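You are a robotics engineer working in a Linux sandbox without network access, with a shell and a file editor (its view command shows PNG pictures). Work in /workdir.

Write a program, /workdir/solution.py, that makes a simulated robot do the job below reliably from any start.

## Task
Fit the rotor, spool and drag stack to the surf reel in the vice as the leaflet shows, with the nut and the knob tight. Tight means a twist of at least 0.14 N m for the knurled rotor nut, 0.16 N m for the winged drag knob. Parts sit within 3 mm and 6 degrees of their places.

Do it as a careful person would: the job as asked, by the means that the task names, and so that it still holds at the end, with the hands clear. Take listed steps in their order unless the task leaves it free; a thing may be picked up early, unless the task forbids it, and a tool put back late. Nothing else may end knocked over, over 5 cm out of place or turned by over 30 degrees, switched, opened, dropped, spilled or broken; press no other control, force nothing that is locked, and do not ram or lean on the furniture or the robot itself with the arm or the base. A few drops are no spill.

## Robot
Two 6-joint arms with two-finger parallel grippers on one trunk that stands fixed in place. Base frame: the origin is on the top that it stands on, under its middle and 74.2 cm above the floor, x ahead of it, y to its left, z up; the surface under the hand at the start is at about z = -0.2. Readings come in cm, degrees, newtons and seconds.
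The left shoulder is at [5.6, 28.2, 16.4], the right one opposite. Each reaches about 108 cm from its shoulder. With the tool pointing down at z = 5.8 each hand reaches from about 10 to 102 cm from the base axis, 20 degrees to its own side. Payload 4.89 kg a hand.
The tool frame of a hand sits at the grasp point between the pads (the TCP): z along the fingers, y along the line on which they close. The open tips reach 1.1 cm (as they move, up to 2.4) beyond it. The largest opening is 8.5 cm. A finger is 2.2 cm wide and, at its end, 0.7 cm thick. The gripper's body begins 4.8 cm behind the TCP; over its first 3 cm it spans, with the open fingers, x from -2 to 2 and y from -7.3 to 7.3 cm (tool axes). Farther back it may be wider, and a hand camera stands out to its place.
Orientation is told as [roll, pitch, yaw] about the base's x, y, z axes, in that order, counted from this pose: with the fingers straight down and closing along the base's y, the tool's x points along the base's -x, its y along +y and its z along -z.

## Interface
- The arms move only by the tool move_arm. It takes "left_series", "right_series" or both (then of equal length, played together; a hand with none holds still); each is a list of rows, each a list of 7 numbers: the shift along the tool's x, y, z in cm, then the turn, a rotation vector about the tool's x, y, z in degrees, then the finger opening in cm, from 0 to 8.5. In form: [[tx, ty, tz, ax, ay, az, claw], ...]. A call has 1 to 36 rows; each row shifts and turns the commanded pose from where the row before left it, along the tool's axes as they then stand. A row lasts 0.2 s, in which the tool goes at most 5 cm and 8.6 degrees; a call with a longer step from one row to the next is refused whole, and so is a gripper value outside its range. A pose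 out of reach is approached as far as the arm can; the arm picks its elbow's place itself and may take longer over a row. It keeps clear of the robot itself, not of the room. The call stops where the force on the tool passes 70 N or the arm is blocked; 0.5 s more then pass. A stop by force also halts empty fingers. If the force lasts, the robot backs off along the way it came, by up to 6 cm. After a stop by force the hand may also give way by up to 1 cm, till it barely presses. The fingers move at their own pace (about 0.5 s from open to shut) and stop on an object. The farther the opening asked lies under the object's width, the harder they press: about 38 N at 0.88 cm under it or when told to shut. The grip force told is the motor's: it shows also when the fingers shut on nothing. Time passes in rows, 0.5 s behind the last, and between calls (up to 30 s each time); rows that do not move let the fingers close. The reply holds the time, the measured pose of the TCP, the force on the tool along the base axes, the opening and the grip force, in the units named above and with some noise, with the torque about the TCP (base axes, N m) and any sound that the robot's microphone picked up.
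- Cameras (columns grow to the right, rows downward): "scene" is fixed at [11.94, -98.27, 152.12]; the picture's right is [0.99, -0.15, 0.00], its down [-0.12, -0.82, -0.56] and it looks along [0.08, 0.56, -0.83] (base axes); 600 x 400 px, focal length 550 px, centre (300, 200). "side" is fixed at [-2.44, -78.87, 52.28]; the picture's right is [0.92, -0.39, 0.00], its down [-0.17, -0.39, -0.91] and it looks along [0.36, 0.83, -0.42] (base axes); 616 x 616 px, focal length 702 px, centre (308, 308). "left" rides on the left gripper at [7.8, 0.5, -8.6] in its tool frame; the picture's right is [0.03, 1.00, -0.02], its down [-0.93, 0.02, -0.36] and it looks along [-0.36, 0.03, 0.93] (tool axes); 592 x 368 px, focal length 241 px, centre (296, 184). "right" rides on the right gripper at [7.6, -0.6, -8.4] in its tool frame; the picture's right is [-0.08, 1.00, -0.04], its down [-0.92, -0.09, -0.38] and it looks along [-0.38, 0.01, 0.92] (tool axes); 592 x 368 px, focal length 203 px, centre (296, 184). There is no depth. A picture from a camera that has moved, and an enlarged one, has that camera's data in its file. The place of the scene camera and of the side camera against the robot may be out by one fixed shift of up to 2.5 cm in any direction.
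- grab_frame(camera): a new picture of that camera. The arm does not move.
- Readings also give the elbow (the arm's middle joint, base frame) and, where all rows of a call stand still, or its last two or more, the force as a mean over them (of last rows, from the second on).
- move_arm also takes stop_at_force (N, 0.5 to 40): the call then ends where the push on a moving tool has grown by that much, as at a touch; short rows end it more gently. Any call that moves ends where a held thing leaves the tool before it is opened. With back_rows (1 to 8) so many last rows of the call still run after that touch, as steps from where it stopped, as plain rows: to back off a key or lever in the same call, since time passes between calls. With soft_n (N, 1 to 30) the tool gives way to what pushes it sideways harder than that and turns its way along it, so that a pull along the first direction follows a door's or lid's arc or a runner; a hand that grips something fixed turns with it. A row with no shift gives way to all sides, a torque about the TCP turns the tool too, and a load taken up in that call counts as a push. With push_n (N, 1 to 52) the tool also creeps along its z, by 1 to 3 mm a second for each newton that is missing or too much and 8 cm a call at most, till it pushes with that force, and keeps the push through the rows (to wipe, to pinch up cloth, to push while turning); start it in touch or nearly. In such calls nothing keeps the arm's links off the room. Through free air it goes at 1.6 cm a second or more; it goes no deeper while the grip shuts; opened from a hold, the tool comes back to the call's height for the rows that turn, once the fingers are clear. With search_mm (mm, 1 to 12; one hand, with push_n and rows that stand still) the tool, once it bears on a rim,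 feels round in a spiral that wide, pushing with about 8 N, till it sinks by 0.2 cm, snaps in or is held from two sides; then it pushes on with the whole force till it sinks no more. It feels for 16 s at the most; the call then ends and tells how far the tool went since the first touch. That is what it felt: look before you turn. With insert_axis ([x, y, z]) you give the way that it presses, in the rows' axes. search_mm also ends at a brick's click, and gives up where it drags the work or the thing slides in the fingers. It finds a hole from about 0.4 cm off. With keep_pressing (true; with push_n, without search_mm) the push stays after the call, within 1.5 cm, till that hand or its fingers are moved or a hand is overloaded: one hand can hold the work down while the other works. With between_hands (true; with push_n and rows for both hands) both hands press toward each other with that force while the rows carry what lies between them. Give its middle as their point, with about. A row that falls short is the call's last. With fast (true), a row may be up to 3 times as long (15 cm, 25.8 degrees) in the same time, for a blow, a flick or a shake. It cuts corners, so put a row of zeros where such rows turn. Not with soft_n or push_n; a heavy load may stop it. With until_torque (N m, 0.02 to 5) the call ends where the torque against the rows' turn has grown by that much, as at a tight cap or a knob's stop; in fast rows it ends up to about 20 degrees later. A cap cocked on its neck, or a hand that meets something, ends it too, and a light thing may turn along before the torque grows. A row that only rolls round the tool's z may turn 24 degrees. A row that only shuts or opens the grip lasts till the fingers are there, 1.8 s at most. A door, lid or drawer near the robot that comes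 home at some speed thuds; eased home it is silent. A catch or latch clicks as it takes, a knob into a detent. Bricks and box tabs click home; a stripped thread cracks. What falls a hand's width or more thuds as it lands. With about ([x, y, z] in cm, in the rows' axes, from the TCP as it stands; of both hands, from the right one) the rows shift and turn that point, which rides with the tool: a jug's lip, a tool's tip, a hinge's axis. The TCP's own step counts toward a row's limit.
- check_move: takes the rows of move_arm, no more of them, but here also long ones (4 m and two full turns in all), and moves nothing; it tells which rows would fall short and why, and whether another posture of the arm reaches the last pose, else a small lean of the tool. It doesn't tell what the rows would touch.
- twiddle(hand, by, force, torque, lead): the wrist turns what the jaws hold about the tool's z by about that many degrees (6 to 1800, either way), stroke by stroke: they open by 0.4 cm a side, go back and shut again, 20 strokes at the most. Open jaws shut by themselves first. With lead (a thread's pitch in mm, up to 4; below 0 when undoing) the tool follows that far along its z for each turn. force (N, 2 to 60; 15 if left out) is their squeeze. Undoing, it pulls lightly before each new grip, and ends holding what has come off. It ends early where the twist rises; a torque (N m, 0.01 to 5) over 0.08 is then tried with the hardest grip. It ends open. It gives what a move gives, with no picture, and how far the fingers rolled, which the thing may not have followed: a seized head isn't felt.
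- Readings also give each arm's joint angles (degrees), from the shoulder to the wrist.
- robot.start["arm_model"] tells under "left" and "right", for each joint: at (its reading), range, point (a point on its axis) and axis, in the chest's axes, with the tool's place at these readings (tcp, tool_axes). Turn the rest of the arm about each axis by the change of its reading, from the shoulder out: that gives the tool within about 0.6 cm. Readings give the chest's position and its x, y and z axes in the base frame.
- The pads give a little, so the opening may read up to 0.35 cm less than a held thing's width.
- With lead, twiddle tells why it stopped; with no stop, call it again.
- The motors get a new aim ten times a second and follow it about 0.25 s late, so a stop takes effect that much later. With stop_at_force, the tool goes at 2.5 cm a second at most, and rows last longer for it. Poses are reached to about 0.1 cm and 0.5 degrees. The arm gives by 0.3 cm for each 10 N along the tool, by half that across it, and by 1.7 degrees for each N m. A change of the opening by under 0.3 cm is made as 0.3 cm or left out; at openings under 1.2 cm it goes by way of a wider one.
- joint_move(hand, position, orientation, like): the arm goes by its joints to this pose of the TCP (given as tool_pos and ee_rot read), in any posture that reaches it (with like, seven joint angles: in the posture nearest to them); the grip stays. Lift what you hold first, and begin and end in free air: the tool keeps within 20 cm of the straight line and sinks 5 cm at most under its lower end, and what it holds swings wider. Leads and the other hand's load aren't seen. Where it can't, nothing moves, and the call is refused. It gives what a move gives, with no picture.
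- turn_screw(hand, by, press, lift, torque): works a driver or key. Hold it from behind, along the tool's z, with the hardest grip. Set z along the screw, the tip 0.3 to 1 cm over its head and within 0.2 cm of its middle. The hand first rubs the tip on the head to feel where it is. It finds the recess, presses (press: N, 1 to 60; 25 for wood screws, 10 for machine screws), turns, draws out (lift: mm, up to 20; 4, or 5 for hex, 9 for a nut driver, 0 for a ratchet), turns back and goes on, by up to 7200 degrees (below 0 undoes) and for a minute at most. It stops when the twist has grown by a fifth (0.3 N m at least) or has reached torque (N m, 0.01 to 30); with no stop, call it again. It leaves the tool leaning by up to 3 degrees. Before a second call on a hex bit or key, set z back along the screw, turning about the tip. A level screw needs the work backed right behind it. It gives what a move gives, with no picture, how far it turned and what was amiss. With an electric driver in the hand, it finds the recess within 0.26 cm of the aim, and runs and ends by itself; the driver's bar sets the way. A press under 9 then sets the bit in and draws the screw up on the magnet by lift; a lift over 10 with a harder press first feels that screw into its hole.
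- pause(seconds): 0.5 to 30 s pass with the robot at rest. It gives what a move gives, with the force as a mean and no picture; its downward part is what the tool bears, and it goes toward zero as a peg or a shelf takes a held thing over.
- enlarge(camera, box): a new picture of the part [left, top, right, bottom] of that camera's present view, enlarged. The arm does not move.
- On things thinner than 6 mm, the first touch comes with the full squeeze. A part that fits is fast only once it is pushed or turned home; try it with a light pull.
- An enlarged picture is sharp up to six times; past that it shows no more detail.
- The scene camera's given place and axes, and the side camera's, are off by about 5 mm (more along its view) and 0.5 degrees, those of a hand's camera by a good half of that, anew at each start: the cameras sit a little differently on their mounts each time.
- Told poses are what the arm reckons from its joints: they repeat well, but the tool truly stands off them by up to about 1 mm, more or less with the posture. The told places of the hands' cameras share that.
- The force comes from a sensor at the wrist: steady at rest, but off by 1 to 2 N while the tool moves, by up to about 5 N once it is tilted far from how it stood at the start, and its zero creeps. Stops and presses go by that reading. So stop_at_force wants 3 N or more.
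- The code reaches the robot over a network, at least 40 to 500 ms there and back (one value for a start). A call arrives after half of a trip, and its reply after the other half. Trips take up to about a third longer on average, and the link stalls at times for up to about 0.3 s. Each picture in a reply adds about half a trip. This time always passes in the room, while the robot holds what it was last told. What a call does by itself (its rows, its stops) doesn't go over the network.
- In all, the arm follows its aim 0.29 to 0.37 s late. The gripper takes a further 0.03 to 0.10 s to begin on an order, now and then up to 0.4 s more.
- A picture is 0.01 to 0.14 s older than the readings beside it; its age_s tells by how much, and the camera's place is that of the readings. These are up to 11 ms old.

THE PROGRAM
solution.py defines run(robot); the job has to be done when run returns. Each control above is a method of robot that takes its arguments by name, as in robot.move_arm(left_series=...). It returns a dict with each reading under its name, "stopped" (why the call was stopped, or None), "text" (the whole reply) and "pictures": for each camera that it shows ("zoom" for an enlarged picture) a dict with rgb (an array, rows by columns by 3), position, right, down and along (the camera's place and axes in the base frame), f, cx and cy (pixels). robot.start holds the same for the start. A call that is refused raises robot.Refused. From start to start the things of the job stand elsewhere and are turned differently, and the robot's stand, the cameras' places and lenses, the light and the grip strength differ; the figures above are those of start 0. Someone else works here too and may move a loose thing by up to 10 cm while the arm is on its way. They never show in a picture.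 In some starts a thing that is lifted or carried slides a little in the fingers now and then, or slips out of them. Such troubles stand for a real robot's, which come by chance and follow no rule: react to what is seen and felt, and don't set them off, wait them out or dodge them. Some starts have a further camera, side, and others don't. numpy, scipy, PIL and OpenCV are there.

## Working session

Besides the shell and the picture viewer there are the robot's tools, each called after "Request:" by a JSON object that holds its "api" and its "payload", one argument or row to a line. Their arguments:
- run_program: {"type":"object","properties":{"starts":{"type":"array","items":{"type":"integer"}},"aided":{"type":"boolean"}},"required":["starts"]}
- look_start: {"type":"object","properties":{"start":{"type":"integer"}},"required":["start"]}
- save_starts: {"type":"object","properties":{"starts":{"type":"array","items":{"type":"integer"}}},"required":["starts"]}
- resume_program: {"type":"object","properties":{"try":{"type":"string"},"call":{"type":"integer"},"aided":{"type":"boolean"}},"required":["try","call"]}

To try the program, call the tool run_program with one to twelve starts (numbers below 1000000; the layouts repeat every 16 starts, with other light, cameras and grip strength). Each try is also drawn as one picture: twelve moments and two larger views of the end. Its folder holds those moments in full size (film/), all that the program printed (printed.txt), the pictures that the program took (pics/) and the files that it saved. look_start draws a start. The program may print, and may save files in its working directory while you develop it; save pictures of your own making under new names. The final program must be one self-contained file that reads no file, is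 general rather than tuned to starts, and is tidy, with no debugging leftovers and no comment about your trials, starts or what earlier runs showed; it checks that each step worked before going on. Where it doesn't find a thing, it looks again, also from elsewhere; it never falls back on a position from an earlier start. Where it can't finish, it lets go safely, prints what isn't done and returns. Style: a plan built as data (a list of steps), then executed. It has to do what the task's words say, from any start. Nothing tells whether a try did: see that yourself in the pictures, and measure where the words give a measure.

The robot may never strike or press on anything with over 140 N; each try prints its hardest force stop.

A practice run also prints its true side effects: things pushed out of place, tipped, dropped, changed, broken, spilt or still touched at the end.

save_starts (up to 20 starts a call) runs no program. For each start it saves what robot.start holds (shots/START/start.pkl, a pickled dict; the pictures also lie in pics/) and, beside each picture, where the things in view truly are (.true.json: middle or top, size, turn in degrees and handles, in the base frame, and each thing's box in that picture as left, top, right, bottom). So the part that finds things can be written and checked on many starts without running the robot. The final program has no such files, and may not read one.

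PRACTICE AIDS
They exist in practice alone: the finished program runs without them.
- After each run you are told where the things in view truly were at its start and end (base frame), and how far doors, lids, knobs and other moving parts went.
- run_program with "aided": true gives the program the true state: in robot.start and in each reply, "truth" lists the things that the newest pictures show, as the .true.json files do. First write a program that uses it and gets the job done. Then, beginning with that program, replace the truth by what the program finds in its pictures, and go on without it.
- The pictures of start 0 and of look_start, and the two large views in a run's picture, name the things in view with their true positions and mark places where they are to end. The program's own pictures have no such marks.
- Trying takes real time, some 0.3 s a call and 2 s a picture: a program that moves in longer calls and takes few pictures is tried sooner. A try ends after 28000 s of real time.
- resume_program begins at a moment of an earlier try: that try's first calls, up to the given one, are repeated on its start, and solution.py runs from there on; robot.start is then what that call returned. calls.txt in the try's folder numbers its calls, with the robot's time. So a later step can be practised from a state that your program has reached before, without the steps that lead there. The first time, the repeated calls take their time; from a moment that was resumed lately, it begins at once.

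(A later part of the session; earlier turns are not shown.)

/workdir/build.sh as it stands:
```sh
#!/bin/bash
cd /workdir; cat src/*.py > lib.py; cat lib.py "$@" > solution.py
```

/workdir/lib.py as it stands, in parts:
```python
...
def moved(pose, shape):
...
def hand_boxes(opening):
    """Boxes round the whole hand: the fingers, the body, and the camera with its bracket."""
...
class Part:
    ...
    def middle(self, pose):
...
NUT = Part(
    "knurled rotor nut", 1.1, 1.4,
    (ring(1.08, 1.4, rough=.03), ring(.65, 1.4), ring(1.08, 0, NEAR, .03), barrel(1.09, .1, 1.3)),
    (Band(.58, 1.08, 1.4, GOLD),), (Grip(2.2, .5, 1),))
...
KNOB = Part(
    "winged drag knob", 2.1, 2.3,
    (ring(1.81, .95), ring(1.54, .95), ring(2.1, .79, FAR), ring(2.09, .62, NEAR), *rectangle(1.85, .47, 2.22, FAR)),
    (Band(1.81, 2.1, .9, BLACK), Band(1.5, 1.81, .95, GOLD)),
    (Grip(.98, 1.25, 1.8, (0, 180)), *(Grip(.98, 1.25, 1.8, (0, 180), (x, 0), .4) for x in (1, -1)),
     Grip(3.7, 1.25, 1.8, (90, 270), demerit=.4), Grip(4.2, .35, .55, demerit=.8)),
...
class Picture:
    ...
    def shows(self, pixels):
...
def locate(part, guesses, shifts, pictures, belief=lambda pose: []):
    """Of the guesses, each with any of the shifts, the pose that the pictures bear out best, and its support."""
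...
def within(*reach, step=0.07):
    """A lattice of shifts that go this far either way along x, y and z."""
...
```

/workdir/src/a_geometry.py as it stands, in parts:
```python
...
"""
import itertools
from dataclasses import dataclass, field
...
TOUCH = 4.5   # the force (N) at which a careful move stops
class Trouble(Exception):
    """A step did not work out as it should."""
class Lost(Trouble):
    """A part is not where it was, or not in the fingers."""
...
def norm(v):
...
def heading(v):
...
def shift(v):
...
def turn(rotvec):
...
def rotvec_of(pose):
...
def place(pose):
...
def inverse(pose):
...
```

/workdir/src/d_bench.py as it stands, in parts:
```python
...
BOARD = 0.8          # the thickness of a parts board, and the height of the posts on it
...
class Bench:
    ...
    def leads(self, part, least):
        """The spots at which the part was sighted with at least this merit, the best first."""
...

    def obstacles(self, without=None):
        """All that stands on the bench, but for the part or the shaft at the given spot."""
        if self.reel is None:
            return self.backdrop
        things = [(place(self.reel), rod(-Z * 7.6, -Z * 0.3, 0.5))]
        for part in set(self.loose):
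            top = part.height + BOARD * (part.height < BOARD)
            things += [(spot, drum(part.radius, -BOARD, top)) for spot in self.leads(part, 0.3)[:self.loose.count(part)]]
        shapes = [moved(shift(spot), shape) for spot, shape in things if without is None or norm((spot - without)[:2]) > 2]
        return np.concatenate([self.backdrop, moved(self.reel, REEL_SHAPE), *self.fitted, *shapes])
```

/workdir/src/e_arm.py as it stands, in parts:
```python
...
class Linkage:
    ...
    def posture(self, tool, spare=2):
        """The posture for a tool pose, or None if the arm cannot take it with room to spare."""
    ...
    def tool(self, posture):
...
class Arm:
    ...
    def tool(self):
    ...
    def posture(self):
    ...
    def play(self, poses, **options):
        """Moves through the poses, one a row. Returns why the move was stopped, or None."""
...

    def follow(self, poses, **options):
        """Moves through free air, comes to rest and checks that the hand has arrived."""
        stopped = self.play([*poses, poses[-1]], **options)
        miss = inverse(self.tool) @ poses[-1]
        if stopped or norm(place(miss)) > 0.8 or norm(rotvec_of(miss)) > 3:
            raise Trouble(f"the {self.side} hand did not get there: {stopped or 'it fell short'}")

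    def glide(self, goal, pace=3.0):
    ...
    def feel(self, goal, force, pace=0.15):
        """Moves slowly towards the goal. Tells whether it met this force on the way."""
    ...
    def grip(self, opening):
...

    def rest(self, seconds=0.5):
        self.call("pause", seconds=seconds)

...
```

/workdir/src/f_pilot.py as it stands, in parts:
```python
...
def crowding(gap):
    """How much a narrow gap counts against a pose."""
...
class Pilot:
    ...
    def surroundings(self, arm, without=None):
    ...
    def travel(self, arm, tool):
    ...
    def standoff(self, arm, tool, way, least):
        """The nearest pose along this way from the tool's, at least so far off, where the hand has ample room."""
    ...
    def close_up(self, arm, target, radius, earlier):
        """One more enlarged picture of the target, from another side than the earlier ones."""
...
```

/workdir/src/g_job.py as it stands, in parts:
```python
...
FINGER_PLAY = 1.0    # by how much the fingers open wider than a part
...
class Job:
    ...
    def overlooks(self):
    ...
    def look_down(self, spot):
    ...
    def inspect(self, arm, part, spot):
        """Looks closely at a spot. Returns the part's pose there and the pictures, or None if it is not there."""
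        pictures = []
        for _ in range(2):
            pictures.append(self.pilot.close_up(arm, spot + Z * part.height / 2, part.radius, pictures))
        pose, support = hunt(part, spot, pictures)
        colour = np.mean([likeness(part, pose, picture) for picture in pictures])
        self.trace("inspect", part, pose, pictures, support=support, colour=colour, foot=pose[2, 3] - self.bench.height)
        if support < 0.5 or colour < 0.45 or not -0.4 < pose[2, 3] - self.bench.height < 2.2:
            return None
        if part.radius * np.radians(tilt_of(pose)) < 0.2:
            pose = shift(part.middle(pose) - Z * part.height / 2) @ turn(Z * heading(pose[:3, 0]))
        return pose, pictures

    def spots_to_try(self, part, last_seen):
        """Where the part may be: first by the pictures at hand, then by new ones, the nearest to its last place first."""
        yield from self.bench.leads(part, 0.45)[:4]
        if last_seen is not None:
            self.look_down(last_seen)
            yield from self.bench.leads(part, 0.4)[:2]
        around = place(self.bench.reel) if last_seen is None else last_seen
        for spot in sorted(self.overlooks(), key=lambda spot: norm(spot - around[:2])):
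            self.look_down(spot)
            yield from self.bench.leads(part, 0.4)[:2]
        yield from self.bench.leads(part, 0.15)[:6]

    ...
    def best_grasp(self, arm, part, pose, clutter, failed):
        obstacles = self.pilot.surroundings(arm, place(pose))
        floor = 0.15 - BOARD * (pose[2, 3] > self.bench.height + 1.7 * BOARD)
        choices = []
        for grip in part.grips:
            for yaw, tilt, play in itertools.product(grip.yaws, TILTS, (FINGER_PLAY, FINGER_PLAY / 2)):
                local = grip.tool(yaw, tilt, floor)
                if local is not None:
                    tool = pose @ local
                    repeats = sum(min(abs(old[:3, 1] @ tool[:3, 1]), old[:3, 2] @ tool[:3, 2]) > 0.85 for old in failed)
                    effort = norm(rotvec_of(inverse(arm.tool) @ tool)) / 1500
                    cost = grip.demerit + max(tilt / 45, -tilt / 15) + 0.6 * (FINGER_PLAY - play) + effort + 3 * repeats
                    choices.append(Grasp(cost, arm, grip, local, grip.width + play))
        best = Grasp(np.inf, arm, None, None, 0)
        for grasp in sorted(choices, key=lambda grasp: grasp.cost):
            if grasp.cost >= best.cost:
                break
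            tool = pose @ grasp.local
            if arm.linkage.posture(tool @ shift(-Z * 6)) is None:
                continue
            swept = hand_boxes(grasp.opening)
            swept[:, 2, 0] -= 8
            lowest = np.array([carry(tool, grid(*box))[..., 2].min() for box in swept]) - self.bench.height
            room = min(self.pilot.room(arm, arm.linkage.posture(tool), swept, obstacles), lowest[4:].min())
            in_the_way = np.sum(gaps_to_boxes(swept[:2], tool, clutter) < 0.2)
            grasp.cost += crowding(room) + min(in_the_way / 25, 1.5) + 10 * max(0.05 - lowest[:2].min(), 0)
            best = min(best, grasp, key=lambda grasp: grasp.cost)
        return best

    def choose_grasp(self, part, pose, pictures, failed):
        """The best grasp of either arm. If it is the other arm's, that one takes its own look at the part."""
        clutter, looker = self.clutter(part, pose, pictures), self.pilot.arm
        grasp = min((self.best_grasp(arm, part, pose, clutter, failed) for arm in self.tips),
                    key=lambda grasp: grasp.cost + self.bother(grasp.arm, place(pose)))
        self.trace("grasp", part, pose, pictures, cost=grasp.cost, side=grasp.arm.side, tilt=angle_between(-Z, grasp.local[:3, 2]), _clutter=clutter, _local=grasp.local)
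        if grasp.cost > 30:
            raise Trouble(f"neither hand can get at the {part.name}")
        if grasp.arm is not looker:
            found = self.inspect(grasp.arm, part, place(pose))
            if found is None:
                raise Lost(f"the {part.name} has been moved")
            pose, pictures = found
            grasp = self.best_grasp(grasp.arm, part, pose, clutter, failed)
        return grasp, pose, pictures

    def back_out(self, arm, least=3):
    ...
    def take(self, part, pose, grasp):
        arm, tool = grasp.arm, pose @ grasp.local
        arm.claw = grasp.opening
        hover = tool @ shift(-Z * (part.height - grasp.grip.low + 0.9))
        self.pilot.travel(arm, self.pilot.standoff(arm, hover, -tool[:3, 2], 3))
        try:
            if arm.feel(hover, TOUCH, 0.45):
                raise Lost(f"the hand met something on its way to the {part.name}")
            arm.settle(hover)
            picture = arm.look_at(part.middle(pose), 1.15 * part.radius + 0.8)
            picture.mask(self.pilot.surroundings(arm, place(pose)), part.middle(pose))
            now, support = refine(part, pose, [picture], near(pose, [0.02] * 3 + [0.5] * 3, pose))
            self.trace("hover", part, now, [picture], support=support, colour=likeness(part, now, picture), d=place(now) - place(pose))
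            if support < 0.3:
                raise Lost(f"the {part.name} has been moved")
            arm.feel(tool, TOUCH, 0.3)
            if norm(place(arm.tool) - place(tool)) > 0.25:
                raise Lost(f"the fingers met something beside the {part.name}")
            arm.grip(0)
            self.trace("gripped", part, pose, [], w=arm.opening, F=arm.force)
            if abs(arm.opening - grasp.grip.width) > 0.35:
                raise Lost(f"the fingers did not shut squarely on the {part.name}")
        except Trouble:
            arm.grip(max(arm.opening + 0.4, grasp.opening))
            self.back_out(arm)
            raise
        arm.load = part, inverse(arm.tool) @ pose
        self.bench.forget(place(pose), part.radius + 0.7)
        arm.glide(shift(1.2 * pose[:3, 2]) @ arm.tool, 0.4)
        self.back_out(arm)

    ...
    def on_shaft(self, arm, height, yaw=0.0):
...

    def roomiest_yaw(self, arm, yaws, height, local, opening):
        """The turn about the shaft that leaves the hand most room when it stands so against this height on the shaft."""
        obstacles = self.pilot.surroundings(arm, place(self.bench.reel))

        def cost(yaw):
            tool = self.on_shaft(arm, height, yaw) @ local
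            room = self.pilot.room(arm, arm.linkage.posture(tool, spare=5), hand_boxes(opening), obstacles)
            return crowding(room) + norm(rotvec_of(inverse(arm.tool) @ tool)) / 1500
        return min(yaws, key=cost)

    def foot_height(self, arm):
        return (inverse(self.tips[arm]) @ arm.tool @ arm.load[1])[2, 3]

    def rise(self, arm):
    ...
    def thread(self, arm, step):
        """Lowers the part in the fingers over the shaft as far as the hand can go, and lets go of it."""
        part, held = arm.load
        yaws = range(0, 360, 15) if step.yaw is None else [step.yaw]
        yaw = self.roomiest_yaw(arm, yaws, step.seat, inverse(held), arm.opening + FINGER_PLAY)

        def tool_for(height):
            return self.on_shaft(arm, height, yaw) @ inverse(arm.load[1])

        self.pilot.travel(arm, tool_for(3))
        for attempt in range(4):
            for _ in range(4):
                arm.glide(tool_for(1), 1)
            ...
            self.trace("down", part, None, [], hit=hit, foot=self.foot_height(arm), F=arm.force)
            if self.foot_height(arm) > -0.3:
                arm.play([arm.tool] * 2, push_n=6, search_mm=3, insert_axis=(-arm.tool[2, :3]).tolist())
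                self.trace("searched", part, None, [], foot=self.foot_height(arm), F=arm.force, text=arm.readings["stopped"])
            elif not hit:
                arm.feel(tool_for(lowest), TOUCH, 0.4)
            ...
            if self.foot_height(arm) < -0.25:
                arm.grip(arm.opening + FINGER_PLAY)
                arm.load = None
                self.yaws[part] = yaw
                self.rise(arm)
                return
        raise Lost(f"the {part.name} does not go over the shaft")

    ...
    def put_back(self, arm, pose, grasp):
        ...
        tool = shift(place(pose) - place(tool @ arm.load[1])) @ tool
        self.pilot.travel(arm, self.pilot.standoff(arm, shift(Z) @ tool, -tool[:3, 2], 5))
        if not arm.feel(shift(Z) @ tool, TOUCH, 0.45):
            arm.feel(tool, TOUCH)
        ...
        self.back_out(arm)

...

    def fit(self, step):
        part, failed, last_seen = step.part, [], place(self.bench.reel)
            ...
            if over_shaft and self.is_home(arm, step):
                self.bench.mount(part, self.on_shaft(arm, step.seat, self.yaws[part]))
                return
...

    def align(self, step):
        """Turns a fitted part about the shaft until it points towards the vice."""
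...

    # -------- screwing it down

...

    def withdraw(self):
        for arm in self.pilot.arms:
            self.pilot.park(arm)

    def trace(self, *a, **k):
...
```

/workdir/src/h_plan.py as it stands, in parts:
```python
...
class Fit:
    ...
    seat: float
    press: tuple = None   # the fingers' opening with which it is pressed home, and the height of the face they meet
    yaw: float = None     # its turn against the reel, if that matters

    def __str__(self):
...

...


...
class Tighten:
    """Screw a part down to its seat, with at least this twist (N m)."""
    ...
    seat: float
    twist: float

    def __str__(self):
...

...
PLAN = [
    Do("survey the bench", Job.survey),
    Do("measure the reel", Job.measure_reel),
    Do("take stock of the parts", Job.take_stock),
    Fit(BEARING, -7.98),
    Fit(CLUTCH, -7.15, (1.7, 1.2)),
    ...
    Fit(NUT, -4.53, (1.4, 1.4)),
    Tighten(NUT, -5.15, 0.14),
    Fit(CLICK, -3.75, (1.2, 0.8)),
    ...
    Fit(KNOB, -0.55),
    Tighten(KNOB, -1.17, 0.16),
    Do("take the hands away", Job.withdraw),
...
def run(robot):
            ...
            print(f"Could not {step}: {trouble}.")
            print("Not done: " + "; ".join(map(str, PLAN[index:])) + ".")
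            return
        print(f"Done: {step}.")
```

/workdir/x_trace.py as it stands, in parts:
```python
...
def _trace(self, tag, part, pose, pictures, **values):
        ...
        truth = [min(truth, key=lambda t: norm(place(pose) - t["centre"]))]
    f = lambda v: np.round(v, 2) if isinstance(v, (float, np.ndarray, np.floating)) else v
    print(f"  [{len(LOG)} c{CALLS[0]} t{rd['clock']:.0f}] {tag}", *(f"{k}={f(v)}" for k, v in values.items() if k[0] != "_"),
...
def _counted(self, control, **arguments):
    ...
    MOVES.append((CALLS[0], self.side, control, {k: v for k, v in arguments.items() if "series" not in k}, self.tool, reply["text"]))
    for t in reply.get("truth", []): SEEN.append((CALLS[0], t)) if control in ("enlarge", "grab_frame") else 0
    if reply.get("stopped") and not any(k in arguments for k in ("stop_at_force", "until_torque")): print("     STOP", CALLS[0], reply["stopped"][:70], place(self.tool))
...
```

```bash
cd /workdir && python - <<'EOF'
s=open('src/g_job.py').read()
def rep(old,new,cnt=1):
    global s
    assert s.count(old)>=1,old
    s=s.replace(old,new) if cnt==0 else s.replace(old,new,cnt)
a=s.index("    def align(self, step):"); b=s.index("    # -------- screwing it down")
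s=s[:a]+s[b:]
rep("    def fit(self, step):",'''    def align(self, arm, step):
        """Turns a fitted part about the shaft until it stands as the leaflet shows."""
        part, seat = step.part, self.on_shaft(arm, step.seat, step.yaw)
        for _ in range(4):
            pictures = self.pilot.close_ups(arm, part.middle(seat), part.radius)
            pose, support = locate(part, [seat @ turn(Z * yaw) for yaw in range(0, 360, 4)], within(0.1, 0.1, 0.1), pictures)
            error = heading((inverse(seat) @ pose)[:3, 0])
            self.trace("aligned", part, pose, pictures, support=support, error=error)
            if abs(error) < 3:
                return
            turns = [seat @ turn(Z * yaw) for yaw in np.linspace(error, 0, int(abs(error) / 3) + 2)]
            hold = min((grip.tool(yaw, 0, 0) for grip in part.grips for yaw in grip.yaws),
                       key=lambda hold: sum(self.awkwardness(arm, end @ hold, 2) for end in (turns[0], seat)))
            apart = arm.claw = part.grips[0].width + FINGER_PLAY
            self.pilot.travel(arm, self.pilot.standoff(arm, turns[0] @ hold, Z, 5))
            if not arm.feel(turns[0] @ hold, TOUCH, 0.4):
                arm.grip(0)
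                arm.play([pose @ hold for pose in turns[1:]], stop_at_force=15)
                arm.grip(apart)
            self.rise(arm)
        raise Trouble(f"the {part.name} stays turned by {error:.0f} degrees")

    def fit(self, step):''')
rep('''                self.bench.mount(part,''','''                if step.yaw is not None:
                    self.align(arm, step)
                self.bench.mount(part,''')
a=s.index("    def roomiest_yaw("); b=s.index("    def foot_height(")
s=s[:a]+'''    def awkwardness(self, arm, tool, opening):
        """How cramped a pose at the shaft is, and how far the hand has to turn to take it."""
        obstacles = self.pilot.surroundings(arm, place(self.bench.reel))
        room = self.pilot.room(arm, arm.linkage.posture(tool, spare=5), hand_boxes(opening), obstacles)
        return crowding(room) + norm(rotvec_of(inverse(arm.tool) @ tool)) / 1500

    def roomiest_yaw(self, arm, yaws, height, local, opening):
        """The best of these turns about the shaft for a hand that stands so against this height on the shaft."""
        return min(yaws, key=lambda yaw: self.awkwardness(arm, self.on_shaft(arm, height, yaw) @ local, opening))

'''+s[b:]
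rep("        yaw = self.roomiest_yaw(arm, yaws, step.seat, inverse(held)","        yaw = self.yaws[part] = self.roomiest_yaw(arm, yaws, step.seat, inverse(held)")
rep('''                arm.grip(arm.opening + FINGER_PLAY)
                arm.load = None
                self.yaws[part] = yaw
''','''                arm.release(arm.opening + FINGER_PLAY)
''')
rep('raise Lost(f"the {part.name} does not go over the shaft")','self.rise(arm)\n        raise Trouble(f"the {part.name} does not go over the shaft")')
rep('raise Lost(f"the hand met something','raise Trouble(f"the hand met something')
rep('raise Lost(f"the fingers met something','raise Trouble(f"the fingers met something')
rep('raise Lost(f"the fingers did not shut','raise Trouble(f"the fingers did not shut')
rep("-tool[:3, 2], 3))\n        try:","-tool[:3, 2], 5))\n        try:")
rep('''        pictures = []
        for _ in range(2):
            pictures.append(self.pilot.close_up(arm, spot + Z * part.height / 2, part.radius, pictures))
''','''        pictures = self.pilot.close_ups(arm, spot + Z * part.height / 2, part.radius)
''')
rep("        return grasp, pose, pictures","        return grasp, pose")
rep("            pose, pictures = found\n","            pose = found[0]\n")
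rep('''        if last_seen is not None:
            self.look_down(last_seen)
            yield from self.bench.leads(part, 0.4)[:2]
        around = place(self.bench.reel) if last_seen is None else last_seen
        for spot in sorted(self.overlooks(), key=lambda spot: norm(spot - around[:2])):''','''        for spot in sorted(self.overlooks(), key=lambda spot: norm(spot - last_seen[:2])):''')
rep("        floor = 0.15 - BOARD * (pose[2, 3] > self.bench.height + 1.7 * BOARD)","        floor = 0.15 - BOARD * self.bench.on_post(pose)")
rep("        arm.glide(shift(1.2 * pose[:3, 2]) @ arm.tool, 0.4)","        arm.glide(shift((1.2 if self.bench.on_post(pose) else 0.3) * pose[:3, 2]) @ arm.tool, 0.4)")
rep("    def withdraw(self):\n",'''    # -------- leaving

    def let_go(self):
        """Frees the working hand wherever it is. What it holds is first lowered until it rests on something."""
        arm = self.pilot.arm
        if arm.load:
            arm.feel(shift(Z * (self.bench.height - arm.tool[2, 3])) @ arm.tool, TOUCH, 0.45)
        arm.release(arm.opening + FINGER_PLAY)
        self.back_out(arm)

    def withdraw(self):
''')
open('src/g_job.py','w').write(s)

s=open('src/f_pilot.py').read()
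s=s.rstrip('\n')+'''

    def close_ups(self, arm, target, radius):
        first = self.close_up(arm, target, radius, [])
        return [first, self.close_up(arm, target, radius, [first])]


'''
open('src/f_pilot.py','w').write(s)

s=open('src/e_arm.py').read()
rep("    def follow(self",'''    def roll(self, degrees):
        """Poses on a turn about the tool's own axis."""
        return [self.tool @ turn(Z * part) for part in np.linspace(0, degrees, int(abs(degrees) / 21) + 2)[1:]]

    def follow(self''')
rep("    def rest(self",'''    def release(self, opening):
        self.load = None
        self.grip(opening)

    def rest(self''')
open('src/e_arm.py','w').write(s)

s=open('src/d_bench.py').read()
rep("    def obstacles(self",'''    def on_post(self, pose):
        return pose[2, 3] > self.height + 1.7 * BOARD

    def mount(self, part, pose):
        self.loose.remove(part)
        self.fitted.append(moved(pose, part.body))

    def obstacles(self''')
open('src/d_bench.py','w').write(s)

s=open('src/h_plan.py').read()
rep("    twist: float\n","    press: tuple\n    twist: float\n")
rep("Tighten(NUT, -5.15, 0.14)","Tighten(NUT, -5.15, (1.4, 1.4), 0.14)")
rep("Tighten(KNOB, -1.17, 0.16)","Tighten(KNOB, -1.17, (1.4, 2.3), 0.16)")
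rep('''            print("Not done: " + "; ".join(map(str, PLAN[index:])) + ".")
''','''            print("Not done: " + "; ".join(map(str, PLAN[index:])) + ".")
            for way_out in (job.let_go, job.withdraw):
                with contextlib.suppress(Trouble):
                    way_out()
''')
open('src/h_plan.py','w').write(s)
s=open('src/a_geometry.py').read()
rep("import itertools","import contextlib\nimport itertools")
open('src/a_geometry.py','w').write(s)

s=open('x_trace.py').read()
rep('''    f = lambda v''','''    if tag in ("twist", "stroke"):
        values["true"] = [(t["yaw"], t["foot_top_z"][0]) for t in rd.get("truth", []) if ("nut" in t["name"] or "knob" in t["name"]) and t["centre"][2] > 10]
    if tag == "gripped": values["g"] = rd[self.pilot.arm.side + "_grasp_force"]
    f = lambda v''')
rep('''if control in ("enlarge", "grab_frame") else 0''','''if control in ("enlarge", "grab_frame") or reply.get("stopped") else 0''')
open('x_trace.py','w').write(s)
EOF
./build.sh x_trace.py; python -c "import solution"; cat t19.py; timeout 500 python t19.py 14 2>&1 | tail -20
```

```text
from off import *
import time
ims=[]
for s in sys.argv[1:]:
    L=load(f'019_start{s}');j=job_of(L);print('start',s,end=': ')
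    for e in L['log']:
        if e['tag']!='inspect':continue
        part=PARTS[e['part']];t=e['truth'][0]
        pose,sup=hunt(part,np.r_[place(e['pose'])[:2]+.3,L['height']+.8],e['pictures']) if part is ROTOR else refine(part,e['pose'],e['pictures'])
        if abs(tilt_of(pose)-t['tilt'])>3 or sup<.75: print('FIT',part.name,round(tilt_of(pose),1),t['tilt'],round(sup,2),end=' | ')
        if part.radius*np.radians(tilt_of(pose))<.2: pose=shift(part.middle(pose)-Z*part.height/2)@turn(Z*heading(pose[:3,0]))
        cl=j.clutter(part,pose,e['pictures'])
        g=min((j.best_grasp(a,part,pose,cl,[]) for a in j.tips),key=lambda g:g.cost)
        if g.cost>.8:
            tool=pose@g.local;sw=hand_boxes(g.opening);sw[:,2,0]-=8
            room=j.pilot.room(g.arm,g.arm.linkage.posture(tool),sw,j.pilot.surroundings(g.arm,place(pose)))
            txt=f"{s} {part.name[-6:]} c{g.cost:.1f} t{angle_between(-Z,g.local[:3,2]):.0f} room{room:.1f}";print(txt,end=' | ')
            p=e['pictures'][0];im=bright(p)
            for u in p.project(cl[:,:3]): cv2.circle(im,u.astype(int).tolist(),2,(0,0,255),-1)
            wire(im,p,finger_boxes(g.opening)[:2],tool);cv2.putText(im,txt,(4,24),0,.8,(255,0,0),2);ims.append(im)
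        j.bench.forget(place(pose),part.radius+.7);j.bench.loose.remove(part)
        st=[q for q in PLAN if isinstance(q,Fit) and q.part is part][0];j.bench.fitted.append(moved(L['reel']@shift(Z*st.seat),part.body))
    print()
mont(ims,5,w=350)
start 14: 14 g knob c8.6 t58 room-0.3 | 
```

```bash
cd /workdir && sed -i 's/^FINGER_PLAY = 1.0 .*/ATTEMPTS = 10        # how often a part is gone for\n&/' src/g_job.py && ./build.sh x_trace.py && python -m pyflakes solution.py 2>&1 | head
```

```text
python3.13: No module named pyflakes
```

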